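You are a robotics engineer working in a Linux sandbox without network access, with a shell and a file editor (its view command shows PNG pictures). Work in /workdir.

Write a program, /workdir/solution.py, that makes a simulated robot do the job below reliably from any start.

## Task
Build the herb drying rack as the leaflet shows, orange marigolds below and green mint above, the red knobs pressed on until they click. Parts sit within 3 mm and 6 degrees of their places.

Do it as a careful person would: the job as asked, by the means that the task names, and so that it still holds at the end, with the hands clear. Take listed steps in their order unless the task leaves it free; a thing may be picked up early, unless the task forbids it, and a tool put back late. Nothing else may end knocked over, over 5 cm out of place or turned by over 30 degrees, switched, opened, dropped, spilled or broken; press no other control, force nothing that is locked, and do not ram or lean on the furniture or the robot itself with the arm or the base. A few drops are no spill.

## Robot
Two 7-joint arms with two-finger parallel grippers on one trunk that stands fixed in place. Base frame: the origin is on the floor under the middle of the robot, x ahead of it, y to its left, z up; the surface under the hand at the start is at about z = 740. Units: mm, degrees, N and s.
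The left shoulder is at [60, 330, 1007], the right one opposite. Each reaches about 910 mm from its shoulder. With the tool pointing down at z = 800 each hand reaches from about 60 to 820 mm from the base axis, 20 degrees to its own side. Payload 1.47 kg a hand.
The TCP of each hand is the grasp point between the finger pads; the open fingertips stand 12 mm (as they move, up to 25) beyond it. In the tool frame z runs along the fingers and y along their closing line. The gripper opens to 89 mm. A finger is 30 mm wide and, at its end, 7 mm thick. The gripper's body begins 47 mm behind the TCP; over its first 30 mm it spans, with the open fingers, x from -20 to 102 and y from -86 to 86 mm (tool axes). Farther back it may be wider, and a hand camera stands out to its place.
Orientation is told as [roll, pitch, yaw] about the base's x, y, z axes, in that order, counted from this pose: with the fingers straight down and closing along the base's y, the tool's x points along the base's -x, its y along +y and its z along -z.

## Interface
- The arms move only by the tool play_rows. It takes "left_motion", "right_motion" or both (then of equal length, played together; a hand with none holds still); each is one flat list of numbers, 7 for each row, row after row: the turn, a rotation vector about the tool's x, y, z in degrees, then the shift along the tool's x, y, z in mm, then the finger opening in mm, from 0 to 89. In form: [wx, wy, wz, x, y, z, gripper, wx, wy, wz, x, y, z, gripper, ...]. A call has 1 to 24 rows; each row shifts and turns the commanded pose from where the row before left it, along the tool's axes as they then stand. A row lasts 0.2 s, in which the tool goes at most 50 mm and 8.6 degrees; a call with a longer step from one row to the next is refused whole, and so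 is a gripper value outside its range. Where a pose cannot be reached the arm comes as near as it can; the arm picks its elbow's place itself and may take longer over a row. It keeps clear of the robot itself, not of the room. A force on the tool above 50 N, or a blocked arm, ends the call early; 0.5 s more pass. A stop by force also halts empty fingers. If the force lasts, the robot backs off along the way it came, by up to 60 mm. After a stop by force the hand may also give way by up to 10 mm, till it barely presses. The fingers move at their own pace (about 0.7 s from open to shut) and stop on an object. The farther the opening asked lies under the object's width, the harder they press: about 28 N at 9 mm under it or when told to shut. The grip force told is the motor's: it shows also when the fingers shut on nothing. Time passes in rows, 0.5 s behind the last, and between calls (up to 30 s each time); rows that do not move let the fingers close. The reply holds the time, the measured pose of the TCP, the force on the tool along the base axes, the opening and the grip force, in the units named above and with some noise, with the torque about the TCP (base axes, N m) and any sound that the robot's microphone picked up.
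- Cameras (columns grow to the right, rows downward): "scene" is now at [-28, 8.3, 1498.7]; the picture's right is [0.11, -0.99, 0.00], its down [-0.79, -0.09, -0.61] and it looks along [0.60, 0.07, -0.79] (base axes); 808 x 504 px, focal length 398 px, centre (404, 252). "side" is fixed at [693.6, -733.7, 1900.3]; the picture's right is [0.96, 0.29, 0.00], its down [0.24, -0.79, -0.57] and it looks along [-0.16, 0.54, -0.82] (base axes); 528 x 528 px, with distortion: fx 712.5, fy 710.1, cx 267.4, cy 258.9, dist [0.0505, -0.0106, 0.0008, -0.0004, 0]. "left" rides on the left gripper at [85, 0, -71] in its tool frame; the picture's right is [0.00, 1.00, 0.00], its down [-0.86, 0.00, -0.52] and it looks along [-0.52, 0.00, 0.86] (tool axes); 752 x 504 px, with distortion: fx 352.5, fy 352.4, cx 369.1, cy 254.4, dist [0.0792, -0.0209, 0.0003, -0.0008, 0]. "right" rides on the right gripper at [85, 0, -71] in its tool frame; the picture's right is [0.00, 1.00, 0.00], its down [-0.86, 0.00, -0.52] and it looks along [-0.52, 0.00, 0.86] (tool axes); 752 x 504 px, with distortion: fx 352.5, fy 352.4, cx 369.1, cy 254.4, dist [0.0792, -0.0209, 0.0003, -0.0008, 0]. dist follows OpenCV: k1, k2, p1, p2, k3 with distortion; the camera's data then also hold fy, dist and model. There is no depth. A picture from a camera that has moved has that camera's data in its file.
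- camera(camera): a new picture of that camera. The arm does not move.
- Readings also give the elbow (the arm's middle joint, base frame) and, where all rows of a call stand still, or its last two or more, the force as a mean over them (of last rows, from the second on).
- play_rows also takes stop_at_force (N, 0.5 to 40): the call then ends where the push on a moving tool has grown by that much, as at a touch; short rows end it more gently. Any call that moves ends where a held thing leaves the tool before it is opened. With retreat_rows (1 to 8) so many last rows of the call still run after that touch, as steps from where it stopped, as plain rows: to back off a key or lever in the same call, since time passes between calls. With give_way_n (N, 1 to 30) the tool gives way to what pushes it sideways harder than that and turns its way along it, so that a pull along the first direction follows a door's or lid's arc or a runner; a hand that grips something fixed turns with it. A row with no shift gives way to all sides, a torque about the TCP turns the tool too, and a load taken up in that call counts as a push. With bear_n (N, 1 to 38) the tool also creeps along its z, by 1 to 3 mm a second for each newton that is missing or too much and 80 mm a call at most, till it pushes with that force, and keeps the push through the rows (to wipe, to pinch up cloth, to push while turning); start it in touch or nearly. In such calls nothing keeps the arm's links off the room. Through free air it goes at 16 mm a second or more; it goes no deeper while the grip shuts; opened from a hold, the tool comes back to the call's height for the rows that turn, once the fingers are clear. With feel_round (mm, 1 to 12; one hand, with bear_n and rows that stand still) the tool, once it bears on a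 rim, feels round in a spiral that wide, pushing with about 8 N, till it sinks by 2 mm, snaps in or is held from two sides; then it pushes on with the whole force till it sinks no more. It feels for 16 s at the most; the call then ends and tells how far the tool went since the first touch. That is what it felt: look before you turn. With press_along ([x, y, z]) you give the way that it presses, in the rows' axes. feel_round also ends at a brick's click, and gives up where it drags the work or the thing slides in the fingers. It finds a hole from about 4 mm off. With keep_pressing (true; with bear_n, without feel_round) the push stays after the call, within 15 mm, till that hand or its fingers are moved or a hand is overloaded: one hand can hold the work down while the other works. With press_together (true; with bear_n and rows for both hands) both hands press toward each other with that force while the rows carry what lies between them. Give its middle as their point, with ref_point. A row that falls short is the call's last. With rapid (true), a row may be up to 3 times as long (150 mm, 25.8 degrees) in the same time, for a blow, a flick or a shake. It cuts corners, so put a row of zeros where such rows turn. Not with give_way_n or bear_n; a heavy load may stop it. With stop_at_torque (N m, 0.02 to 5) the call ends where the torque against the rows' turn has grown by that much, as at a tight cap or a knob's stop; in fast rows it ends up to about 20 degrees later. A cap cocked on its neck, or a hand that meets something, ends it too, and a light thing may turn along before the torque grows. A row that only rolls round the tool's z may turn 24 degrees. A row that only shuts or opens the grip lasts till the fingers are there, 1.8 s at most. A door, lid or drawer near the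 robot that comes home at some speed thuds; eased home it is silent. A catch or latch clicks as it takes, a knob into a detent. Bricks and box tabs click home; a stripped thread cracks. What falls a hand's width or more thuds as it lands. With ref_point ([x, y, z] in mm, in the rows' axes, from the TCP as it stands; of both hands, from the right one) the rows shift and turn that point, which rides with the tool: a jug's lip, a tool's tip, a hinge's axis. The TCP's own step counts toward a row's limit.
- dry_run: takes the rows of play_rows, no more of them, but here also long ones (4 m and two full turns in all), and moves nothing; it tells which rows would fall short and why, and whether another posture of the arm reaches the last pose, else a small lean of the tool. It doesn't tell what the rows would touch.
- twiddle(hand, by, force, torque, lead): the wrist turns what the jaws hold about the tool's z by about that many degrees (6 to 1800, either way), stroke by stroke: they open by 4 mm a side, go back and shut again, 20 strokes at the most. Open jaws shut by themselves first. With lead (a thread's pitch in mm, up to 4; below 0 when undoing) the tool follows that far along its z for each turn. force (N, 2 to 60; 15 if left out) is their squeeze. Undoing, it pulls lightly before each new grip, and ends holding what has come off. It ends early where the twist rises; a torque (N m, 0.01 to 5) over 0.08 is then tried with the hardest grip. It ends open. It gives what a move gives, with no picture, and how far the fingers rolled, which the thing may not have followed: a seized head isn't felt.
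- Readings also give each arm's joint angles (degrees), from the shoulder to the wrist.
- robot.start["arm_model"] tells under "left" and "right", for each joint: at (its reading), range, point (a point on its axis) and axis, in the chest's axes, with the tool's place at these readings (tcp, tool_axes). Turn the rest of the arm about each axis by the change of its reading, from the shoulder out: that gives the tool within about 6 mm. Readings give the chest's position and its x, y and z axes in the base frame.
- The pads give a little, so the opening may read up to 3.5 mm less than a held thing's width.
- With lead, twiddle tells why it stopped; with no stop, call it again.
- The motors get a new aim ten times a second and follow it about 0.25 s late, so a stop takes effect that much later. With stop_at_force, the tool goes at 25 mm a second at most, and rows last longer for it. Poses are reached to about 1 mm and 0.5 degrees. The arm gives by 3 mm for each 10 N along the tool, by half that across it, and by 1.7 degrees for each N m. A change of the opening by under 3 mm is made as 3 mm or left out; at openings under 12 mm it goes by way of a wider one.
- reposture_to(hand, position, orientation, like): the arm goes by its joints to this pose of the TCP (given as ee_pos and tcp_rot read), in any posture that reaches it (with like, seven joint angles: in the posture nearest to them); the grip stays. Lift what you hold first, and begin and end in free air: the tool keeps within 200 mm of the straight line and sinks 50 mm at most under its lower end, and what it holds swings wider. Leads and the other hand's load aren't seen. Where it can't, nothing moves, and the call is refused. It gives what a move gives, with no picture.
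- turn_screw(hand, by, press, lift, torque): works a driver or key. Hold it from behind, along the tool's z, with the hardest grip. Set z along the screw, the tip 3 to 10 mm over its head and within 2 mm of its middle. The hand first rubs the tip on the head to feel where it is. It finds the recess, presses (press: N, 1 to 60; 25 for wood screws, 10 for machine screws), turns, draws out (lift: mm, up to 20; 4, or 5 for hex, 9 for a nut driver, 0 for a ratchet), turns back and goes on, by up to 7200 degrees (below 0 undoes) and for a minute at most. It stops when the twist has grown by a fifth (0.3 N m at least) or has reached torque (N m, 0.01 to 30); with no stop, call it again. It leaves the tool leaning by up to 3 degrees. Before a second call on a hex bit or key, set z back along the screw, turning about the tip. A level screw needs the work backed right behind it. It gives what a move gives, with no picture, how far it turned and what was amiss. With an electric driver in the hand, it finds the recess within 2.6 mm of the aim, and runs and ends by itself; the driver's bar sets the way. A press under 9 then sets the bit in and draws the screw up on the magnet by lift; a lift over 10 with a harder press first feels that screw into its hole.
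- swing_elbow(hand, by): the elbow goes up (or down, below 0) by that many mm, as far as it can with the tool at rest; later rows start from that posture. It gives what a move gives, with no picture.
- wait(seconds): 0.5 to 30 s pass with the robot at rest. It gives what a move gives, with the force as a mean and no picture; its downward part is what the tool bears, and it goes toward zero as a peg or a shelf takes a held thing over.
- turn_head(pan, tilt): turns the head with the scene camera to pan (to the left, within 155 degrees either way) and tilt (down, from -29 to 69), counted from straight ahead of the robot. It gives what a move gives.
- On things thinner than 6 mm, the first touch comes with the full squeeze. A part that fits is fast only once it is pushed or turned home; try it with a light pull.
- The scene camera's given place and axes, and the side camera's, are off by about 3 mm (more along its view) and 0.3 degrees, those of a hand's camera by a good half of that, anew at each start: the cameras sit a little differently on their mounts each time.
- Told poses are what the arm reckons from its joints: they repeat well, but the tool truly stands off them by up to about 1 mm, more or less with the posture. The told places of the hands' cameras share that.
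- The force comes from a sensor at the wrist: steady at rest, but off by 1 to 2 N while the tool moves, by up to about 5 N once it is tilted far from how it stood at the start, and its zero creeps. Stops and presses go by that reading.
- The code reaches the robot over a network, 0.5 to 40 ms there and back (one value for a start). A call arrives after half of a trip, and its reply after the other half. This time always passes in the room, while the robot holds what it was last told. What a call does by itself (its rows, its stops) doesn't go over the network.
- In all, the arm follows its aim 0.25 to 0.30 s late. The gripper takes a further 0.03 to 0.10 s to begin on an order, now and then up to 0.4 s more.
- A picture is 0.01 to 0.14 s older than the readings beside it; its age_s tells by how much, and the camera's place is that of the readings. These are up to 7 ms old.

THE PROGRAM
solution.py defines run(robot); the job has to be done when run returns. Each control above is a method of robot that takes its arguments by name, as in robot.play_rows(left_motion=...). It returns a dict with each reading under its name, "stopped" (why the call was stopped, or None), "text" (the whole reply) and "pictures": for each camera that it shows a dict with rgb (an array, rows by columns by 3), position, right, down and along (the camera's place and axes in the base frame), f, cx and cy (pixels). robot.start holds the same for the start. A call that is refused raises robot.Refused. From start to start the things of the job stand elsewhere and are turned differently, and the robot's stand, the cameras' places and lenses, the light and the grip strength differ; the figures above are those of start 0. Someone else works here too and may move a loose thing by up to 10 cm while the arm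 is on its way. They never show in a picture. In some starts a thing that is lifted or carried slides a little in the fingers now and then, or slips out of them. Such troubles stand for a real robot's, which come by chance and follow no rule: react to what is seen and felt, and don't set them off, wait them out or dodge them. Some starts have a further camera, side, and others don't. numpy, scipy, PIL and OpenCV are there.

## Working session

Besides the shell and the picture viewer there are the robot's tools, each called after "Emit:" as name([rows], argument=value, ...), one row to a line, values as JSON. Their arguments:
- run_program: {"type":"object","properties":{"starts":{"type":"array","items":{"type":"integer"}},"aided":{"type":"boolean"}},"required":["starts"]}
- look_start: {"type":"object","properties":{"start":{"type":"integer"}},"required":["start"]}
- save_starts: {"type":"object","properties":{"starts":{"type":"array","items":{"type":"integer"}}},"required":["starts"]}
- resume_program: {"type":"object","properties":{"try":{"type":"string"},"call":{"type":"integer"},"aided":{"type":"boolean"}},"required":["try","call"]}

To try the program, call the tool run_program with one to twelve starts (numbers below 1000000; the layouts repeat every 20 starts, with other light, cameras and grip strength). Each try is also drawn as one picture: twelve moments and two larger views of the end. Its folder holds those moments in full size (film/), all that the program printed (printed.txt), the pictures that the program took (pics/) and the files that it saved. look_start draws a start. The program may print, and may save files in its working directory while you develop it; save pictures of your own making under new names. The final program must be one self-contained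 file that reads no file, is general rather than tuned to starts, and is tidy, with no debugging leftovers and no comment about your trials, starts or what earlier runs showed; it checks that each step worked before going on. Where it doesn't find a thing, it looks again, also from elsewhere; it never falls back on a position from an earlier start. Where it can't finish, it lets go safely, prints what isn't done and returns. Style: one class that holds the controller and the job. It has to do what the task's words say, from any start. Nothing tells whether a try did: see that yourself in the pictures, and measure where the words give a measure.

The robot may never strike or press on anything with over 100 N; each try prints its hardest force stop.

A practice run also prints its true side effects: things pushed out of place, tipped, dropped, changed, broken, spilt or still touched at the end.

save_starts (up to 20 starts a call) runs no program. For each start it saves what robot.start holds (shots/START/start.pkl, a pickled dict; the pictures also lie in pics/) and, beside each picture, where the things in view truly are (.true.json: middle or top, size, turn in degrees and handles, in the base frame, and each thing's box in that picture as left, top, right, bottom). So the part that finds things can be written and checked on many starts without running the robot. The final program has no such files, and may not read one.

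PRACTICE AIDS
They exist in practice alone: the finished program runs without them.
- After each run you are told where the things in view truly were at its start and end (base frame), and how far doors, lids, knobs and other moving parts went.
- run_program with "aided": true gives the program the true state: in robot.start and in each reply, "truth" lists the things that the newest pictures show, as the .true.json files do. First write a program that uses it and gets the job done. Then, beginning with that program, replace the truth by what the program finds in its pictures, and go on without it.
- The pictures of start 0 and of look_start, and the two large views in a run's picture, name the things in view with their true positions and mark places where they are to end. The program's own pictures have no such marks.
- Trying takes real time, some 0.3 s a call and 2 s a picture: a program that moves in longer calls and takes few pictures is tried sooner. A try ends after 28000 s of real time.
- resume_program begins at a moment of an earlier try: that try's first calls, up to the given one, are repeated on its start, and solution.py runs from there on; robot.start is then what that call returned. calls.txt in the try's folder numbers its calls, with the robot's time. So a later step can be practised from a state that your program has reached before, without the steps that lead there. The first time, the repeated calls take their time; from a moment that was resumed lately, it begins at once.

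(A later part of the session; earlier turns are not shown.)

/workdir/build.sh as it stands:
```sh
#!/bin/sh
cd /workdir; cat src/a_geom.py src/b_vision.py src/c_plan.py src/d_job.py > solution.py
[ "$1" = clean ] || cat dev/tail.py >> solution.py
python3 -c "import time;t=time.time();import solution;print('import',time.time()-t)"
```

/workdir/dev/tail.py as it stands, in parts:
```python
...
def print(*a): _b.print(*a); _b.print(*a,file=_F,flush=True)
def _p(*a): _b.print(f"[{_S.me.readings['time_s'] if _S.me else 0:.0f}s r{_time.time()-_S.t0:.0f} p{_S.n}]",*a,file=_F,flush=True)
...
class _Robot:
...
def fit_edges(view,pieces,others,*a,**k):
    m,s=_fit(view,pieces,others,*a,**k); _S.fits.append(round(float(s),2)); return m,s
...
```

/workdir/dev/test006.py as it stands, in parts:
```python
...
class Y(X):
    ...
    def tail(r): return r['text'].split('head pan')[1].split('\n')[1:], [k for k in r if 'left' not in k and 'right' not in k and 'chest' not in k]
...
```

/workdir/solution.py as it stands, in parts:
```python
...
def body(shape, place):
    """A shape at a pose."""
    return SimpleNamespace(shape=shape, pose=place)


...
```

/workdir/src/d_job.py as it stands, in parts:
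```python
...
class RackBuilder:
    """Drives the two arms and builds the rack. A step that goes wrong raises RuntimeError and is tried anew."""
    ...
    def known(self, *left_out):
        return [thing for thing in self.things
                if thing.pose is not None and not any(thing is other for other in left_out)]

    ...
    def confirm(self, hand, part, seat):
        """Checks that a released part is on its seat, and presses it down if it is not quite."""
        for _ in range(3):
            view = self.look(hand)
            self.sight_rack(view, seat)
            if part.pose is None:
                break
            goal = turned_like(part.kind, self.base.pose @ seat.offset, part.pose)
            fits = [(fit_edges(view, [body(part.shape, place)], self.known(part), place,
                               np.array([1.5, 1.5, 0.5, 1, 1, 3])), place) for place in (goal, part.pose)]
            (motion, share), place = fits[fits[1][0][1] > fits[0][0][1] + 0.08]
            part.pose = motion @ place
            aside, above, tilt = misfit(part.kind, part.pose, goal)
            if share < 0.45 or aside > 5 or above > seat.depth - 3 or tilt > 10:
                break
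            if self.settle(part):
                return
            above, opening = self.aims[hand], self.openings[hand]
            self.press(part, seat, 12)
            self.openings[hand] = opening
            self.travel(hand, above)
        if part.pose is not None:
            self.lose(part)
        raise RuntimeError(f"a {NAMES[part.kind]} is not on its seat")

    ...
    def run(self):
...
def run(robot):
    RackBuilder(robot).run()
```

Emit:
run_program(starts=[24,27,28,29,31,32,33,34,35,36,37,39], aided=true)

```text
start 24: the program crashed; ended at 47 s after 20 calls; force stops 0; side effects: none; picture: runs/013_start24/film.png
truly, at the start (base frame, mm): drying rack base middle [553.0, 173.0, 758.0], turned 79.0 degrees; marigold screen middle [618.0, 453.0, 753.0], turned 26.0 degrees; mint screen middle [616.0, -88.0, 753.0], turned 5.0 degrees; short post middle [414.0, 85.0, 780.0], turned -5.0 degrees; long post middle [450.0, 469.0, 789.0], turned -111.0 degrees; short post middle [428.0, -227.0, 780.0], turned 154.0 degrees; long post middle [450.0, -182.0, 789.0], turned -102.0 degrees; short post middle [693.0, 249.0, 780.0], turned -89.0 degrees; long post middle [448.0, 411.0, 789.0], turned -127.0 degrees; short post middle [379.0, -90.0, 780.0], turned 43.0 degrees; long post middle [506.0, -212.0, 789.0], turned -97.0 degrees; post knob middle [446.0, 550.0, 754.0], turned 108.0 degrees; post knob middle [466.0, 351.0, 754.0], turned -159.0 degrees; post knob middle [368.0, 382.0, 754.0], turned 179.0 degrees; post knob middle [366.0, 68.0, 754.0], turned -94.0 degrees
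truly, at the end (base frame, mm): drying rack base middle [553.0, 173.0, 758.0], turned 79.0 degrees; marigold screen middle [618.0, 453.0, 753.0], turned 26.0 degrees; mint screen middle [616.0, -88.0, 753.0], turned 5.0 degrees; short post middle [414.0, 85.0, 780.0], turned -5.0 degrees; long post middle [450.0, 469.0, 789.0], turned -111.0 degrees; short post middle [428.0, -227.0, 780.0], turned 154.0 degrees; long post middle [450.0, -182.0, 789.0], turned -102.0 degrees; short post middle [626.0, 249.0, 802.0], turned -84.0 degrees; long post middle [448.0, 411.0, 789.0], turned -127.0 degrees; short post middle [379.0, -90.0, 780.0], turned 43.0 degrees; long post middle [506.0, -212.0, 789.0], turned -97.0 degrees; post knob middle [446.0, 550.0, 754.0], turned 108.0 degrees; post knob middle [466.0, 351.0, 754.0], turned -159.0 degrees; post knob middle [368.0, 382.0, 754.0], turned 179.0 degrees; post knob middle [366.0, 68.0, 754.0], turned -94.0 degrees; leaflet middle [873.0, 131.0, 873.0], turned -89.0 degrees
Traceback (most recent call last):
  File "solution.py", line 1474, in run
    try: RackBuilder(_Robot(robot)).run()
         ~~~~~~~~~~~~~~~~~~~~~~~~~~~~~~^^
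  File "solution.py", line 1392, in run
    self.build()
    ~~~~~~~~~~^^
  File "solution.py", line 1385, in build
    self.advance(self.open_seats()[0].kind)
    ~~~~~~~~~~~~^^^^^^^^^^^^^^^^^^^^^^^^^^^
  File "solution.py", line 1336, in advance
    self.insert(seat, plan.end)
    ~~~~~~~~~~~^^^^^^^^^^^^^^^^
  File "solution.py", line 1231, in insert
    self.confirm(hand, part, seat)
    ~~~~~~~~~~~~^^^^^^^^^^^^^^^^^^
  File "solution.py", line 1443, in g
    _S.fits=[]; r=f(self,*a,**k)
                  ~^^^^^^^^^^^^^
  File "solution.py", line 1256, in confirm
    (motion, share), place = fits[fits[1][0][1] > fits[0][0][1] + 0.08]
                             ~~~~^^^^^^^^^^^^^^^^^^^^^^^^^^^^^^^^^^^^^^
TypeError: list indices must be integers or slices, not numpy.bool

start 27: the program crashed; ended at 49 s after 22 calls; force stops 0; side effects: none; picture: runs/013_start27/film.png
truly, at the start (base frame, mm): drying rack base middle [560.0, 126.0, 758.0], turned 72.0 degrees; marigold screen middle [553.0, 442.0, 753.0], turned -72.0 degrees; mint screen middle [692.0, -260.0, 753.0], turned 6.0 degrees; short post middle [513.0, 293.0, 780.0], turned 119.0 degrees; long post middle [412.0, 275.0, 789.0], turned -57.0 degrees; short post middle [580.0, -104.0, 780.0], turned -30.0 degrees; long post middle [345.0, -231.0, 789.0], turned -127.0 degrees; short post middle [395.0, 160.0, 780.0], turned -92.0 degrees; long post middle [365.0, 368.0, 789.0], turned -122.0 degrees; short post middle [352.0, -15.0, 780.0], turned 32.0 degrees; long post middle [384.0, -289.0, 789.0], turned -72.0 degrees; post knob middle [397.0, 214.0, 754.0], turned 0.0 degrees; post knob middle [411.0, 33.0, 754.0], turned 74.0 degrees; post knob middle [304.0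, 349.0, 754.0], turned -6.0 degrees; post knob middle [625.0, -94.0, 754.0], turned -22.0 degrees
truly, at the end (base frame, mm): drying rack base middle [560.0, 126.0, 758.0], turned 73.0 degrees; marigold screen middle [553.0, 442.0, 753.0], turned -72.0 degrees; mint screen middle [692.0, -260.0, 753.0], turned 6.0 degrees; short post middle [513.0, 293.0, 780.0], turned 119.0 degrees; long post middle [412.0, 275.0, 789.0], turned -57.0 degrees; short post middle [580.0, -104.0, 780.0], turned -30.0 degrees; long post middle [345.0, -231.0, 789.0], turned -127.0 degrees; short post middle [395.0, 160.0, 780.0], turned -92.0 degrees; long post middle [365.0, 368.0, 789.0], turned -122.0 degrees; short post middle [479.0, 60.0, 802.0], turned 30.0 degrees; long post middle [384.0, -289.0, 789.0], turned -72.0 degrees; post knob middle [397.0, 214.0, 754.0], turned 0.0 degrees; post knob middle [411.0, 33.0, 754.0], turned 74.0 degrees; post knob middle [304.0, 349.0, 754.0], turned -6.0 degrees; post knob middle [625.0, -94.0, 754.0], turned -22.0 degrees; leaflet middle [824.0, 116.0, 873.0], turned -91.0 degrees
Traceback (most recent call last):
  File "solution.py", line 1474, in run
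    try: RackBuilder(_Robot(robot)).run()
         ~~~~~~~~~~~~~~~~~~~~~~~~~~~~~~^^
  File "solution.py", line 1392, in run
    self.build()
    ~~~~~~~~~~^^
  File "solution.py", line 1385, in build
    self.advance(self.open_seats()[0].kind)
    ~~~~~~~~~~~~^^^^^^^^^^^^^^^^^^^^^^^^^^^
  File "solution.py", line 1336, in advance
    self.insert(seat, plan.end)
    ~~~~~~~~~~~^^^^^^^^^^^^^^^^
  File "solution.py", line 1231, in insert
    self.confirm(hand, part, seat)
    ~~~~~~~~~~~~^^^^^^^^^^^^^^^^^^
  File "solution.py", line 1443, in g
    _S.fits=[]; r=f(self,*a,**k)
                  ~^^^^^^^^^^^^^
  File "solution.py", line 1256, in confirm
    (motion, share), place = fits[fits[1][0][1] > fits[0][0][1] + 0.08]
                             ~~~~^^^^^^^^^^^^^^^^^^^^^^^^^^^^^^^^^^^^^^
TypeError: list indices must be integers or slices, not numpy.bool

start 28: the program crashed; ended at 47 s after 23 calls; force stops 0; side effects: none; picture: runs/013_start28/film.png
truly, at the start (base frame, mm): drying rack base middle [520.0, -10.0, 758.0], turned -90.0 degrees; marigold screen middle [562.0, 286.0, 753.0], turned -81.0 degrees; mint screen middle [661.0, -396.0, 753.0], turned 74.0 degrees; short post middle [311.0, -46.0, 780.0], turned 122.0 degrees; long post middle [350.0, 290.0, 789.0], turned -84.0 degrees; short post middle [563.0, -172.0, 780.0], turned 179.0 degrees; long post middle [508.0, -200.0, 789.0], turned -121.0 degrees; short post middle [623.0, 139.0, 780.0], turned 114.0 degrees; long post middle [399.0, 339.0, 789.0], turned -115.0 degrees; short post middle [399.0, 35.0, 780.0], turned 89.0 degrees; long post middle [397.0, -370.0, 789.0], turned -58.0 degrees; post knob middle [381.0, -93.0, 754.0], turned 79.0 degrees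; post knob middle [316.0, -158.0, 754.0], turned 143.0 degrees; post knob middle [512.0, 130.0, 754.0], turned -73.0 degrees; post knob middle [314.0, 135.0, 754.0], turned 110.0 degrees
truly, at the end (base frame, mm): drying rack base middle [520.0, -10.0, 758.0], turned -90.0 degrees; marigold screen middle [562.0, 286.0, 753.0], turned -81.0 degrees; mint screen middle [661.0, -396.0, 753.0], turned 74.0 degrees; short post middle [311.0, -46.0, 780.0], turned 122.0 degrees; long post middle [350.0, 290.0, 789.0], turned -84.0 degrees; short post middle [563.0, -172.0, 780.0], turned 179.0 degrees; long post middle [508.0, -200.0, 789.0], turned -121.0 degrees; short post middle [623.0, 139.0, 780.0], turned 114.0 degrees; long post middle [399.0, 339.0, 789.0], turned -115.0 degrees; short post middle [462.0, 78.0, 802.0], turned 90.0 degrees; long post middle [397.0, -370.0, 789.0], turned -58.0 degrees; post knob middle [381.0, -93.0, 754.0], turned 79.0 degrees; post knob middle [316.0, -158.0, 754.0], turned 143.0 degrees; post knob middle [512.0, 130.0, 754.0], turned -73.0 degrees; post knob middle [314.0, 135.0, 754.0], turned 110.0 degrees; leaflet middle [768.0, 17.0, 873.0], turned -90.0 degrees
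Traceback (most recent call last):
  File "solution.py", line 1474, in run
    try: RackBuilder(_Robot(robot)).run()
         ~~~~~~~~~~~~~~~~~~~~~~~~~~~~~~^^
  File "solution.py", line 1392, in run
    self.build()
    ~~~~~~~~~~^^
  File "solution.py", line 1385, in build
    self.advance(self.open_seats()[0].kind)
    ~~~~~~~~~~~~^^^^^^^^^^^^^^^^^^^^^^^^^^^
  File "solution.py", line 1336, in advance
    self.insert(seat, plan.end)
    ~~~~~~~~~~~^^^^^^^^^^^^^^^^
  File "solution.py", line 1231, in insert
    self.confirm(hand, part, seat)
    ~~~~~~~~~~~~^^^^^^^^^^^^^^^^^^
  File "solution.py", line 1443, in g
    _S.fits=[]; r=f(self,*a,**k)
                  ~^^^^^^^^^^^^^
  File "solution.py", line 1256, in confirm
    (motion, share), place = fits[fits[1][0][1] > fits[0][0][1] + 0.08]
                             ~~~~^^^^^^^^^^^^^^^^^^^^^^^^^^^^^^^^^^^^^^
TypeError: list indices must be integers or slices, not numpy.bool

start 29: the program crashed; ended at 48 s after 25 calls; force stops 0; side effects: none; picture: runs/013_start29/film.png
truly, at the start (base frame, mm): drying rack base middle [479.0, 62.0, 758.0], turned 95.0 degrees; marigold screen middle [509.0, 431.0, 753.0], turned -104.0 degrees; mint screen middle [537.0, -174.0, 753.0], turned -86.0 degrees; short post middle [334.0, 4.0, 780.0], turned -162.0 degrees; long post middle [318.0, 386.0, 789.0], turned -61.0 degrees; short post middle [370.0, -310.0, 780.0], turned -120.0 degrees; long post middle [277.0, -112.0, 789.0], turned -56.0 degrees; short post middle [323.0, 294.0, 780.0], turned -25.0 degrees; long post middle [255.0, 386.0, 789.0], turned -74.0 degrees; short post middle [370.0, -225.0, 780.0], turned -37.0 degrees; long post middle [424.0, -157.0, 789.0], turned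 -105.0 degrees; post knob middle [461.0, 275.0, 754.0], turned -115.0 degrees; post knob middle [542.0, 236.0, 754.0], turned 166.0 degrees; post knob middle [352.0, 481.0, 754.0], turned -129.0 degrees; post knob middle [279.0, 89.0, 754.0], turned 178.0 degrees
truly, at the end (base frame, mm): drying rack base middle [479.0, 62.0, 758.0], turned 95.0 degrees; marigold screen middle [509.0, 431.0, 753.0], turned -104.0 degrees; mint screen middle [537.0, -174.0, 753.0], turned -86.0 degrees; short post middle [334.0, 4.0, 780.0], turned -162.0 degrees; long post middle [318.0, 386.0, 789.0], turned -61.0 degrees; short post middle [370.0, -310.0, 780.0], turned -120.0 degrees; long post middle [277.0, -112.0, 789.0], turned -56.0 degrees; short post middle [323.0, 294.0, 780.0], turned -25.0 degrees; long post middle [255.0, 386.0, 789.0], turned -74.0 degrees; short post middle [430.0, -31.0, 802.0], turned -17.0 degrees; long post middle [424.0, -157.0, 789.0], turned -105.0 degrees; post knob middle [461.0, 275.0, 754.0], turned -115.0 degrees; post knob middle [542.0, 236.0, 754.0], turned 166.0 degrees; post knob middle [352.0, 481.0, 754.0], turned -129.0 degrees; post knob middle [279.0, 89.0, 754.0], turned 178.0 degrees; leaflet middle [760.0, 13.0, 873.0], turned -84.0 degrees
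Traceback (most recent call last):
  File "solution.py", line 1474, in run
    try: RackBuilder(_Robot(robot)).run()
         ~~~~~~~~~~~~~~~~~~~~~~~~~~~~~~^^
  File "solution.py", line 1392, in run
    self.build()
    ~~~~~~~~~~^^
  File "solution.py", line 1385, in build
    self.advance(self.open_seats()[0].kind)
    ~~~~~~~~~~~~^^^^^^^^^^^^^^^^^^^^^^^^^^^
  File "solution.py", line 1336, in advance
    self.insert(seat, plan.end)
    ~~~~~~~~~~~^^^^^^^^^^^^^^^^
  File "solution.py", line 1231, in insert
    self.confirm(hand, part, seat)
    ~~~~~~~~~~~~^^^^^^^^^^^^^^^^^^
  File "solution.py", line 1443, in g
    _S.fits=[]; r=f(self,*a,**k)
                  ~^^^^^^^^^^^^^
  File "solution.py", line 1256, in confirm
    (motion, share), place = fits[fits[1][0][1] > fits[0][0][1] + 0.08]
                             ~~~~^^^^^^^^^^^^^^^^^^^^^^^^^^^^^^^^^^^^^^
TypeError: list indices must be integers or slices, not numpy.bool

start 31: the program crashed; ended at 68 s after 30 calls; force stops 0; side effects: none; picture: runs/013_start31/film.png
truly, at the start (base frame, mm): drying rack base middle [472.0, 195.0, 758.0], turned -114.0 degrees; marigold screen middle [527.0, 524.0, 753.0], turned -108.0 degrees; mint screen middle [499.0, -95.0, 753.0], turned 1.0 degrees; short post middle [291.0, 159.0, 780.0], turned -78.0 degrees; long post middle [283.0, 434.0, 789.0], turned -97.0 degrees; short post middle [351.0, -372.0, 780.0], turned 124.0 degrees; long post middle [427.0, -203.0, 789.0], turned -128.0 degrees; short post middle [347.0, 361.0, 780.0], turned 2.0 degrees; long post middle [384.0, 480.0, 789.0], turned -128.0 degrees; short post middle [248.0, -236.0, 780.0], turned 3.0 degrees; long post middle [287.0, -258.0, 789.0], turned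 -99.0 degrees; post knob middle [302.0, 287.0, 754.0], turned 42.0 degrees; post knob middle [260.0, 45.0, 754.0], turned 175.0 degrees; post knob middle [306.0, 213.0, 754.0], turned 18.0 degrees; post knob middle [293.0, -39.0, 754.0], turned 79.0 degrees; leaflet middle [726.0, 12.0, 873.0], turned -86.0 degrees
truly, at the end (base frame, mm): drying rack base middle [472.0, 195.0, 758.0], turned -114.0 degrees; marigold screen middle [527.0, 524.0, 753.0], turned -108.0 degrees; mint screen middle [499.0, -95.0, 753.0], turned 1.0 degrees; short post middle [383.0, 138.0, 802.0], turned -88.0 degrees; long post middle [283.0, 434.0, 789.0], turned -97.0 degrees; short post middle [351.0, -372.0, 780.0], turned 124.0 degrees; long post middle [427.0, -203.0, 789.0], turned -128.0 degrees; short post middle [347.0, 361.0, 780.0], turned 2.0 degrees; long post middle [384.0, 480.0, 789.0], turned -128.0 degrees; short post middle [248.0, -236.0, 780.0], turned 3.0 degrees; long post middle [287.0, -258.0, 789.0], turned -99.0 degrees; post knob middle [302.0, 287.0, 754.0], turned 42.0 degrees; post knob middle [260.0, 45.0, 754.0], turned 175.0 degrees; post knob middle [306.0, 213.0, 754.0], turned 18.0 degrees; post knob middle [293.0, -39.0, 754.0], turned 79.0 degrees; leaflet middle [726.0, 12.0, 873.0], turned -86.0 degrees
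Traceback (most recent call last):
  File "solution.py", line 1474, in run
    try: RackBuilder(_Robot(robot)).run()
         ~~~~~~~~~~~~~~~~~~~~~~~~~~~~~~^^
  File "solution.py", line 1392, in run
    self.build()
    ~~~~~~~~~~^^
  File "solution.py", line 1385, in build
    self.advance(self.open_seats()[0].kind)
    ~~~~~~~~~~~~^^^^^^^^^^^^^^^^^^^^^^^^^^^
  File "solution.py", line 1336, in advance
    self.insert(seat, plan.end)
    ~~~~~~~~~~~^^^^^^^^^^^^^^^^
  File "solution.py", line 1231, in insert
    self.confirm(hand, part, seat)
    ~~~~~~~~~~~~^^^^^^^^^^^^^^^^^^
  File "solution.py", line 1443, in g
    _S.fits=[]; r=f(self,*a,**k)
                  ~^^^^^^^^^^^^^
  File "solution.py", line 1256, in confirm
    (motion, share), place = fits[fits[1][0][1] > fits[0][0][1] + 0.08]
                             ~~~~^^^^^^^^^^^^^^^^^^^^^^^^^^^^^^^^^^^^^^
TypeError: list indices must be integers or slices, not numpy.bool

start 32: the program crashed; ended at 51 s after 24 calls; force stops 0; side effects: none; picture: runs/013_start32/film.png
truly, at the start (base frame, mm): drying rack base middle [532.0, 23.0, 758.0], turned 89.0 degrees; marigold screen middle [645.0, 375.0, 753.0], turned 79.0 degrees; mint screen middle [590.0, -273.0, 753.0], turned -93.0 degrees; short post middle [289.0, 177.0, 780.0], turned 48.0 degrees; long post middle [417.0, 285.0, 789.0], turned -69.0 degrees; short post middle [403.0, -67.0, 780.0], turned -101.0 degrees; long post middle [416.0, -280.0, 789.0], turned -81.0 degrees; short post middle [315.0, 308.0, 780.0], turned -166.0 degrees; long post middle [478.0, 401.0, 789.0], turned -83.0 degrees; short post middle [358.0, 90.0, 780.0], turned -11.0 degrees; long post middle [461.0, -306.0, 789.0], turned -108.0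 degrees; post knob middle [298.0, 114.0, 754.0], turned -178.0 degrees; post knob middle [358.0, -105.0, 754.0], turned -57.0 degrees; post knob middle [367.0, 251.0, 754.0], turned -89.0 degrees; post knob middle [389.0, 25.0, 754.0], turned -98.0 degrees; leaflet middle [783.0, -40.0, 873.0], turned -88.0 degrees
truly, at the end (base frame, mm): drying rack base middle [532.0, 23.0, 758.0], turned 89.0 degrees; marigold screen middle [645.0, 375.0, 753.0], turned 79.0 degrees; mint screen middle [590.0, -273.0, 753.0], turned -93.0 degrees; short post middle [289.0, 177.0, 780.0], turned 48.0 degrees; long post middle [417.0, 285.0, 789.0], turned -69.0 degrees; short post middle [473.0, -64.0, 802.0], turned -101.0 degrees; long post middle [416.0, -280.0, 789.0], turned -81.0 degrees; short post middle [315.0, 308.0, 780.0], turned -166.0 degrees; long post middle [478.0, 401.0, 789.0], turned -83.0 degrees; short post middle [358.0, 90.0, 780.0], turned -11.0 degrees; long post middle [461.0, -306.0, 789.0], turned -108.0 degrees; post knob middle [298.0, 114.0, 754.0], turned -178.0 degrees; post knob middle [358.0, -105.0, 754.0], turned -57.0 degrees; post knob middle [367.0, 251.0, 754.0], turned -89.0 degrees; post knob middle [389.0, 25.0, 754.0], turned -98.0 degrees; leaflet middle [783.0, -40.0, 873.0], turned -88.0 degrees
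Traceback (most recent call last):
  File "solution.py", line 1474, in run
    try: RackBuilder(_Robot(robot)).run()
         ~~~~~~~~~~~~~~~~~~~~~~~~~~~~~~^^
  File "solution.py", line 1392, in run
    self.build()
    ~~~~~~~~~~^^
  File "solution.py", line 1385, in build
    self.advance(self.open_seats()[0].kind)
    ~~~~~~~~~~~~^^^^^^^^^^^^^^^^^^^^^^^^^^^
  File "solution.py", line 1336, in advance
    self.insert(seat, plan.end)
    ~~~~~~~~~~~^^^^^^^^^^^^^^^^
  File "solution.py", line 1231, in insert
    self.confirm(hand, part, seat)
    ~~~~~~~~~~~~^^^^^^^^^^^^^^^^^^
  File "solution.py", line 1443, in g
    _S.fits=[]; r=f(self,*a,**k)
                  ~^^^^^^^^^^^^^
  File "solution.py", line 1256, in confirm
    (motion, share), place = fits[fits[1][0][1] > fits[0][0][1] + 0.08]
                             ~~~~^^^^^^^^^^^^^^^^^^^^^^^^^^^^^^^^^^^^^^
TypeError: list indices must be integers or slices, not numpy.bool

start 33: the program crashed; ended at 59 s after 28 calls; force stops 0; side effects: none; picture: runs/013_start33/film.png
truly, at the start (base frame, mm): drying rack base middle [482.0, 58.0, 758.0], turned -31.0 degrees; marigold screen middle [585.0, 318.0, 753.0], turned 84.0 degrees; mint screen middle [571.0, -254.0, 753.0], turned 80.0 degrees; short post middle [397.0, 285.0, 780.0], turned 71.0 degrees; long post middle [434.0, 229.0, 789.0], turned -122.0 degrees; short post middle [324.0, -205.0, 780.0], turned -31.0 degrees; long post middle [457.0, -256.0, 789.0], turned -83.0 degrees; short post middle [326.0, 131.0, 780.0], turned 178.0 degrees; long post middle [373.0, 396.0, 789.0], turned -96.0 degrees; short post middle [400.0, -177.0, 780.0], turned 58.0 degrees; long post middle [300.0, -283.0, 789.0], turned -125.0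 degrees; post knob middle [289.0, 11.0, 754.0], turned -35.0 degrees; post knob middle [322.0, 198.0, 754.0], turned 168.0 degrees; post knob middle [316.0, 272.0, 754.0], turned 115.0 degrees; post knob middle [427.0, -439.0, 754.0], turned 159.0 degrees
truly, at the end (base frame, mm): drying rack base middle [482.0, 58.0, 758.0], turned -31.0 degrees; marigold screen middle [585.0, 318.0, 753.0], turned 84.0 degrees; mint screen middle [571.0, -254.0, 753.0], turned 80.0 degrees; short post middle [438.0, 154.0, 802.0], turned 55.0 degrees; long post middle [434.0, 229.0, 789.0], turned -122.0 degrees; short post middle [324.0, -205.0, 780.0], turned -31.0 degrees; long post middle [457.0, -256.0, 789.0], turned -83.0 degrees; short post middle [326.0, 131.0, 780.0], turned 178.0 degrees; long post middle [373.0, 396.0, 789.0], turned -96.0 degrees; short post middle [400.0, -177.0, 780.0], turned 58.0 degrees; long post middle [300.0, -283.0, 789.0], turned -125.0 degrees; post knob middle [289.0, 11.0, 754.0], turned -35.0 degrees; post knob middle [322.0, 198.0, 754.0], turned 168.0 degrees; post knob middle [316.0, 272.0, 754.0], turned 115.0 degrees; post knob middle [427.0, -439.0, 754.0], turned 159.0 degrees; leaflet middle [798.0, 109.0, 873.0], turned -94.0 degrees
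Traceback (most recent call last):
  File "solution.py", line 1474, in run
    try: RackBuilder(_Robot(robot)).run()
         ~~~~~~~~~~~~~~~~~~~~~~~~~~~~~~^^
  File "solution.py", line 1392, in run
    self.build()
    ~~~~~~~~~~^^
  File "solution.py", line 1385, in build
    self.advance(self.open_seats()[0].kind)
    ~~~~~~~~~~~~^^^^^^^^^^^^^^^^^^^^^^^^^^^
  File "solution.py", line 1336, in advance
    self.insert(seat, plan.end)
    ~~~~~~~~~~~^^^^^^^^^^^^^^^^
  File "solution.py", line 1231, in insert
    self.confirm(hand, part, seat)
    ~~~~~~~~~~~~^^^^^^^^^^^^^^^^^^
  File "solution.py", line 1443, in g
    _S.fits=[]; r=f(self,*a,**k)
                  ~^^^^^^^^^^^^^
  File "solution.py", line 1256, in confirm
    (motion, share), place = fits[fits[1][0][1] > fits[0][0][1] + 0.08]
                             ~~~~^^^^^^^^^^^^^^^^^^^^^^^^^^^^^^^^^^^^^^
TypeError: list indices must be integers or slices, not numpy.bool

start 34: the program crashed; ended at 57 s after 26 calls; force stops 0; side effects: none; picture: runs/013_start34/film.png
truly, at the start (base frame, mm): drying rack base middle [503.0, 65.0, 758.0], turned -74.0 degrees; marigold screen middle [605.0, 423.0, 753.0], turned 17.0 degrees; mint screen middle [571.0, -183.0, 753.0], turned -93.0 degrees; short post middle [286.0, 176.0, 780.0], turned -145.0 degrees; long post middle [496.0, 270.0, 789.0], turned -90.0 degrees; short post middle [313.0, -19.0, 780.0], turned 83.0 degrees; long post middle [380.0, -108.0, 789.0], turned -73.0 degrees; short post middle [446.0, 289.0, 780.0], turned -8.0 degrees; long post middle [374.0, 370.0, 789.0], turned -67.0 degrees; short post middle [332.0, -316.0, 780.0], turned -120.0 degrees; long post middle [452.0, -158.0, 789.0], turned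 -58.0 degrees; post knob middle [348.0, 181.0, 754.0], turned -83.0 degrees; post knob middle [356.0, -28.0, 754.0], turned -172.0 degrees; post knob middle [423.0, 479.0, 754.0], turned -97.0 degrees; post knob middle [282.0, -100.0, 754.0], turned 175.0 degrees; leaflet middle [773.0, 89.0, 873.0], turned -88.0 degrees
truly, at the end (base frame, mm): drying rack base middle [503.0, 65.0, 758.0], turned -74.0 degrees; marigold screen middle [605.0, 423.0, 753.0], turned 17.0 degrees; mint screen middle [571.0, -183.0, 753.0], turned -93.0 degrees; short post middle [286.0, 176.0, 780.0], turned -145.0 degrees; long post middle [496.0, 270.0, 789.0], turned -90.0 degrees; short post middle [313.0, -19.0, 780.0], turned 83.0 degrees; long post middle [380.0, -108.0, 789.0], turned -73.0 degrees; short post middle [535.0, 165.0, 802.0], turned -21.0 degrees; long post middle [374.0, 370.0, 789.0], turned -67.0 degrees; short post middle [332.0, -316.0, 780.0], turned -120.0 degrees; long post middle [452.0, -158.0, 789.0], turned -58.0 degrees; post knob middle [348.0, 181.0, 754.0], turned -83.0 degrees; post knob middle [356.0, -28.0, 754.0], turned -172.0 degrees; post knob middle [423.0, 479.0, 754.0], turned -97.0 degrees; post knob middle [282.0, -100.0, 754.0], turned 175.0 degrees; leaflet middle [773.0, 89.0, 873.0], turned -88.0 degrees
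Traceback (most recent call last):
  File "solution.py", line 1474, in run
    try: RackBuilder(_Robot(robot)).run()
         ~~~~~~~~~~~~~~~~~~~~~~~~~~~~~~^^
  File "solution.py", line 1392, in run
    self.build()
    ~~~~~~~~~~^^
  File "solution.py", line 1385, in build
    self.advance(self.open_seats()[0].kind)
    ~~~~~~~~~~~~^^^^^^^^^^^^^^^^^^^^^^^^^^^
  File "solution.py", line 1336, in advance
    self.insert(seat, plan.end)
    ~~~~~~~~~~~^^^^^^^^^^^^^^^^
  File "solution.py", line 1231, in insert
    self.confirm(hand, part, seat)
    ~~~~~~~~~~~~^^^^^^^^^^^^^^^^^^
  File "solution.py", line 1443, in g
    _S.fits=[]; r=f(self,*a,**k)
                  ~^^^^^^^^^^^^^
  File "solution.py", line 1256, in confirm
    (motion, share), place = fits[fits[1][0][1] > fits[0][0][1] + 0.08]
                             ~~~~^^^^^^^^^^^^^^^^^^^^^^^^^^^^^^^^^^^^^^
TypeError: list indices must be integers or slices, not numpy.bool

start 35: the program crashed; ended at 78 s after 32 calls; force stops 0; side effects: none; picture: runs/013_start35/film.png
truly, at the start (base frame, mm): drying rack base middle [447.0, 180.0, 758.0], turned 172.0 degrees; marigold screen middle [607.0, 500.0, 753.0], turned -83.0 degrees; mint screen middle [560.0, -101.0, 753.0], turned -124.0 degrees; short post middle [516.0, 302.0, 780.0], turned -174.0 degrees; long post middle [296.0, 459.0, 789.0], turned -51.0 degrees; short post middle [646.0, 266.0, 780.0], turned 164.0 degrees; long post middle [379.0, -80.0, 789.0], turned -71.0 degrees; short post middle [431.0, 447.0, 780.0], turned -36.0 degrees; long post middle [448.0, 575.0, 789.0], turned -69.0 degrees; short post middle [363.0, 54.0, 780.0], turned 58.0 degrees; long post middle [319.0, -148.0, 789.0], turned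 -94.0 degrees; post knob middle [374.0, 376.0, 754.0], turned -136.0 degrees; post knob middle [277.0, 277.0, 754.0], turned 150.0 degrees; post knob middle [292.0, -20.0, 754.0], turned 60.0 degrees; post knob middle [502.0, 357.0, 754.0], turned 165.0 degrees; leaflet middle [817.0, 171.0, 873.0], turned -87.0 degrees
truly, at the end (base frame, mm): drying rack base middle [447.0, 180.0, 758.0], turned 172.0 degrees; marigold screen middle [607.0, 500.0, 753.0], turned -83.0 degrees; mint screen middle [560.0, -101.0, 753.0], turned -124.0 degrees; short post middle [516.0, 302.0, 780.0], turned -174.0 degrees; long post middle [296.0, 459.0, 789.0], turned -51.0 degrees; short post middle [646.0, 266.0, 780.0], turned 164.0 degrees; long post middle [379.0, -80.0, 789.0], turned -71.0 degrees; short post middle [431.0, 447.0, 780.0], turned -36.0 degrees; long post middle [448.0, 575.0, 789.0], turned -69.0 degrees; short post middle [352.0, 136.0, 802.0], turned 64.0 degrees; long post middle [319.0, -148.0, 789.0], turned -94.0 degrees; post knob middle [374.0, 376.0, 754.0], turned -136.0 degrees; post knob middle [277.0, 277.0, 754.0], turned 150.0 degrees; post knob middle [292.0, -20.0, 754.0], turned 60.0 degrees; post knob middle [502.0, 357.0, 754.0], turned 165.0 degrees; lavender basket middle [425.0, -625.0, 763.0], turned -90.0 degrees
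Traceback (most recent call last):
  File "solution.py", line 1474, in run
    try: RackBuilder(_Robot(robot)).run()
         ~~~~~~~~~~~~~~~~~~~~~~~~~~~~~~^^
  File "solution.py", line 1392, in run
    self.build()
    ~~~~~~~~~~^^
  File "solution.py", line 1385, in build
    self.advance(self.open_seats()[0].kind)
    ~~~~~~~~~~~~^^^^^^^^^^^^^^^^^^^^^^^^^^^
  File "solution.py", line 1336, in advance
    self.insert(seat, plan.end)
    ~~~~~~~~~~~^^^^^^^^^^^^^^^^
  File "solution.py", line 1231, in insert
    self.confirm(hand, part, seat)
    ~~~~~~~~~~~~^^^^^^^^^^^^^^^^^^
  File "solution.py", line 1443, in g
    _S.fits=[]; r=f(self,*a,**k)
                  ~^^^^^^^^^^^^^
  File "solution.py", line 1256, in confirm
    (motion, share), place = fits[fits[1][0][1] > fits[0][0][1] + 0.08]
                             ~~~~^^^^^^^^^^^^^^^^^^^^^^^^^^^^^^^^^^^^^^
TypeError: list indices must be integers or slices, not numpy.bool

start 36: the program crashed; ended at 56 s after 28 calls; force stops 0; side effects: none; picture: runs/013_start36/film.png
truly, at the start (base frame, mm): drying rack base middle [544.0, 58.0, 758.0], turned 88.0 degrees; marigold screen middle [588.0, 460.0, 753.0], turned 10.0 degrees; mint screen middle [612.0, -266.0, 753.0], turned 168.0 degrees; short post middle [316.0, 122.0, 780.0], turned -63.0 degrees; long post middle [264.0, 290.0, 789.0], turned -74.0 degrees; short post middle [263.0, -333.0, 780.0], turned 130.0 degrees; long post middle [293.0, -137.0, 789.0], turned -91.0 degrees; short post middle [297.0, 247.0, 780.0], turned -94.0 degrees; long post middle [258.0, 428.0, 789.0], turned -128.0 degrees; short post middle [365.0, -134.0, 780.0], turned -150.0 degrees; long post middle [358.0, -205.0, 789.0], turned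 -90.0 degrees; post knob middle [399.0, 375.0, 754.0], turned 128.0 degrees; post knob middle [366.0, 33.0, 754.0], turned 44.0 degrees; post knob middle [317.0, 62.0, 754.0], turned -120.0 degrees; post knob middle [270.0, -285.0, 754.0], turned -86.0 degrees; leaflet middle [738.0, 90.0, 873.0], turned -90.0 degrees
truly, at the end (base frame, mm): drying rack base middle [544.0, 58.0, 758.0], turned 88.0 degrees; marigold screen middle [588.0, 460.0, 753.0], turned 10.0 degrees; mint screen middle [612.0, -266.0, 753.0], turned 168.0 degrees; short post middle [316.0, 122.0, 780.0], turned -63.0 degrees; long post middle [264.0, 290.0, 789.0], turned -74.0 degrees; short post middle [263.0, -333.0, 780.0], turned 130.0 degrees; long post middle [293.0, -137.0, 789.0], turned -91.0 degrees; short post middle [297.0, 247.0, 780.0], turned -94.0 degrees; long post middle [258.0, 428.0, 789.0], turned -128.0 degrees; short post middle [483.0, -27.0, 802.0], turned -137.0 degrees; long post middle [358.0, -205.0, 789.0], turned -90.0 degrees; post knob middle [399.0, 375.0, 754.0], turned 128.0 degrees; post knob middle [366.0, 33.0, 754.0], turned 44.0 degrees; post knob middle [317.0, 62.0, 754.0], turned -120.0 degrees; post knob middle [270.0, -285.0, 754.0], turned -86.0 degrees; leaflet middle [738.0, 90.0, 873.0], turned -90.0 degrees
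Traceback (most recent call last):
  File "solution.py", line 1474, in run
    try: RackBuilder(_Robot(robot)).run()
         ~~~~~~~~~~~~~~~~~~~~~~~~~~~~~~^^
  File "solution.py", line 1392, in run
    self.build()
    ~~~~~~~~~~^^
  File "solution.py", line 1385, in build
    self.advance(self.open_seats()[0].kind)
    ~~~~~~~~~~~~^^^^^^^^^^^^^^^^^^^^^^^^^^^
  File "solution.py", line 1336, in advance
    self.insert(seat, plan.end)
    ~~~~~~~~~~~^^^^^^^^^^^^^^^^
  File "solution.py", line 1231, in insert
    self.confirm(hand, part, seat)
    ~~~~~~~~~~~~^^^^^^^^^^^^^^^^^^
  File "solution.py", line 1443, in g
    _S.fits=[]; r=f(self,*a,**k)
                  ~^^^^^^^^^^^^^
  File "solution.py", line 1256, in confirm
    (motion, share), place = fits[fits[1][0][1] > fits[0][0][1] + 0.08]
                             ~~~~^^^^^^^^^^^^^^^^^^^^^^^^^^^^^^^^^^^^^^
TypeError: list indices must be integers or slices, not numpy.bool

start 37: the program crashed; ended at 60 s after 28 calls; force stops 0; side effects: none; picture: runs/013_start37/film.png
truly, at the start (base frame, mm): drying rack base middle [491.0, 232.0, 758.0], turned -78.0 degrees; marigold screen middle [564.0, 494.0, 753.0], turned -13.0 degrees; mint screen middle [526.0, -23.0, 753.0], turned 93.0 degrees; short post middle [240.0, 194.0, 780.0], turned 144.0 degrees; long post middle [323.0, 361.0, 789.0], turned -119.0 degrees; short post middle [318.0, 51.0, 780.0], turned 55.0 degrees; long post middle [358.0, -34.0, 789.0], turned -127.0 degrees; short post middle [353.0, 579.0, 780.0], turned -8.0 degrees; long post middle [344.0, 466.0, 789.0], turned -118.0 degrees; short post middle [363.0, -273.0, 780.0], turned -87.0 degrees; long post middle [323.0, -216.0, 789.0], turned -67.0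 degrees; post knob middle [249.0, 488.0, 754.0], turned 98.0 degrees; post knob middle [354.0, -98.0, 754.0], turned -11.0 degrees; post knob middle [325.0, 169.0, 754.0], turned 105.0 degrees; post knob middle [313.0, -148.0, 754.0], turned 81.0 degrees; leaflet middle [780.0, 97.0, 873.0], turned -92.0 degrees
truly, at the end (base frame, mm): drying rack base middle [491.0, 232.0, 758.0], turned -78.0 degrees; marigold screen middle [564.0, 494.0, 753.0], turned -13.0 degrees; mint screen middle [526.0, -23.0, 753.0], turned 93.0 degrees; short post middle [240.0, 194.0, 780.0], turned 144.0 degrees; long post middle [323.0, 361.0, 789.0], turned -119.0 degrees; short post middle [417.0, 307.0, 802.0], turned 96.0 degrees; long post middle [358.0, -34.0, 789.0], turned -127.0 degrees; short post middle [353.0, 579.0, 780.0], turned -8.0 degrees; long post middle [344.0, 466.0, 789.0], turned -118.0 degrees; short post middle [363.0, -273.0, 780.0], turned -87.0 degrees; long post middle [323.0, -216.0, 789.0], turned -67.0 degrees; post knob middle [249.0, 488.0, 754.0], turned 98.0 degrees; post knob middle [354.0, -98.0, 754.0], turned -11.0 degrees; post knob middle [325.0, 169.0, 754.0], turned 105.0 degrees; post knob middle [313.0, -148.0, 754.0], turned 81.0 degrees; lavender basket middle [375.0, -675.0, 763.0], turned -90.0 degrees
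Traceback (most recent call last):
  File "solution.py", line 1474, in run
    try: RackBuilder(_Robot(robot)).run()
         ~~~~~~~~~~~~~~~~~~~~~~~~~~~~~~^^
  File "solution.py", line 1392, in run
    self.build()
    ~~~~~~~~~~^^
  File "solution.py", line 1385, in build
    self.advance(self.open_seats()[0].kind)
    ~~~~~~~~~~~~^^^^^^^^^^^^^^^^^^^^^^^^^^^
  File "solution.py", line 1336, in advance
    self.insert(seat, plan.end)
    ~~~~~~~~~~~^^^^^^^^^^^^^^^^
  File "solution.py", line 1231, in insert
    self.confirm(hand, part, seat)
    ~~~~~~~~~~~~^^^^^^^^^^^^^^^^^^
  File "solution.py", line 1443, in g
    _S.fits=[]; r=f(self,*a,**k)
                  ~^^^^^^^^^^^^^
  File "solution.py", line 1256, in confirm
    (motion, share), place = fits[fits[1][0][1] > fits[0][0][1] + 0.08]
                             ~~~~^^^^^^^^^^^^^^^^^^^^^^^^^^^^^^^^^^^^^^
TypeError: list indices must be integers or slices, not numpy.bool

start 39: the program crashed; ended at 46 s after 22 calls; force stops 0; side effects: none; picture: runs/013_start39/film.png
truly, at the start (base frame, mm): drying rack base middle [572.0, 23.0, 758.0], turned 166.0 degrees; marigold screen middle [635.0, 299.0, 753.0], turned 93.0 degrees; mint screen middle [585.0, -214.0, 753.0], turned 92.0 degrees; short post middle [362.0, 232.0, 780.0], turned 150.0 degrees; long post middle [468.0, 287.0, 789.0], turned -65.0 degrees; short post middle [385.0, -70.0, 780.0], turned -158.0 degrees; long post middle [439.0, -287.0, 789.0], turned -69.0 degrees; short post middle [424.0, 459.0, 780.0], turned -121.0 degrees; long post middle [551.0, 465.0, 789.0], turned -65.0 degrees; short post middle [336.0, -53.0, 780.0], turned 153.0 degrees; long post middle [505.0, -365.0, 789.0], turned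 -103.0 degrees; post knob middle [365.0, 167.0, 754.0], turned 152.0 degrees; post knob middle [517.0, 154.0, 754.0], turned -94.0 degrees; post knob middle [471.0, 237.0, 754.0], turned -66.0 degrees; post knob middle [351.0, -206.0, 754.0], turned -114.0 degrees
truly, at the end (base frame, mm): drying rack base middle [572.0, 23.0, 758.0], turned 166.0 degrees; marigold screen middle [635.0, 299.0, 753.0], turned 93.0 degrees; mint screen middle [585.0, -214.0, 753.0], turned 92.0 degrees; short post middle [362.0, 232.0, 780.0], turned 150.0 degrees; long post middle [468.0, 287.0, 789.0], turned -65.0 degrees; short post middle [472.0, -12.0, 802.0], turned -156.0 degrees; long post middle [439.0, -287.0, 789.0], turned -69.0 degrees; short post middle [424.0, 459.0, 780.0], turned -121.0 degrees; long post middle [551.0, 465.0, 789.0], turned -65.0 degrees; short post middle [336.0, -53.0, 780.0], turned 153.0 degrees; long post middle [505.0, -365.0, 789.0], turned -103.0 degrees; post knob middle [365.0, 167.0, 754.0], turned 152.0 degrees; post knob middle [517.0, 154.0, 754.0], turned -94.0 degrees; post knob middle [471.0, 237.0, 754.0], turned -66.0 degrees; post knob middle [351.0, -206.0, 754.0], turned -114.0 degrees; leaflet middle [842.0, 86.0, 873.0], turned -92.0 degrees
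Traceback (most recent call last):
  File "solution.py", line 1474, in run
    try: RackBuilder(_Robot(robot)).run()
         ~~~~~~~~~~~~~~~~~~~~~~~~~~~~~~^^
  File "solution.py", line 1392, in run
    self.build()
    ~~~~~~~~~~^^
  File "solution.py", line 1385, in build
    self.advance(self.open_seats()[0].kind)
    ~~~~~~~~~~~~^^^^^^^^^^^^^^^^^^^^^^^^^^^
  File "solution.py", line 1336, in advance
    self.insert(seat, plan.end)
    ~~~~~~~~~~~^^^^^^^^^^^^^^^^
  File "solution.py", line 1231, in insert
    self.confirm(hand, part, seat)
    ~~~~~~~~~~~~^^^^^^^^^^^^^^^^^^
  File "solution.py", line 1443, in g
    _S.fits=[]; r=f(self,*a,**k)
                  ~^^^^^^^^^^^^^
  File "solution.py", line 1256, in confirm
    (motion, share), place = fits[fits[1][0][1] > fits[0][0][1] + 0.08]
                             ~~~~^^^^^^^^^^^^^^^^^^^^^^^^^^^^^^^^^^^^^^
TypeError: list indices must be integers or slices, not numpy.bool
```

```bash
cd /workdir; python3 - <<'E'
s=open('src/d_job.py').read()
s=s.replace("""            fits = [(fit_edges(view, [body(part.shape, place)], self.known(part), place,
                               np.array([1.5, 1.5, 0.5, 1, 1, 3])), place) for place in (goal, part.pose)]
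            (motion, share), place = fits[fits[1][0][1] > fits[0][0][1] + 0.08]
            part.pose = motion @ place
""","""            fits = []
            for place, bonus in ((goal, 0.08), (part.pose, 0)):
                motion, share = fit_edges(view, [body(part.shape, place)], self.known(part), place,
                                          np.array([1.5, 1.5, 0.5, 1, 1, 3]))
                fits.append((share + bonus, share, motion @ place))
            _, share, part.pose = max(fits, key=lambda fit: fit[0])
""")
open('src/d_job.py','w').write(s)
s=open('dev/tail.py').read()
s=s.replace("""    try: RackBuilder(_Robot(robot)).run()
""","""    try: RackBuilder(_Robot(robot)).run()
    except Exception as e:
        import traceback; _p('Error',traceback.format_exc()); _b.print('CRASH',repr(e))
""")
open('dev/tail.py','w').write(s)
E
./build.sh; python3 -m pyflakes solution.py 2>&1 | head; python3 -m pylint --version 2>&1 | head -1
```

```text
import 0.5942671298980713
python3.13: No module named pyflakes
python3.13: No module named pylint
```

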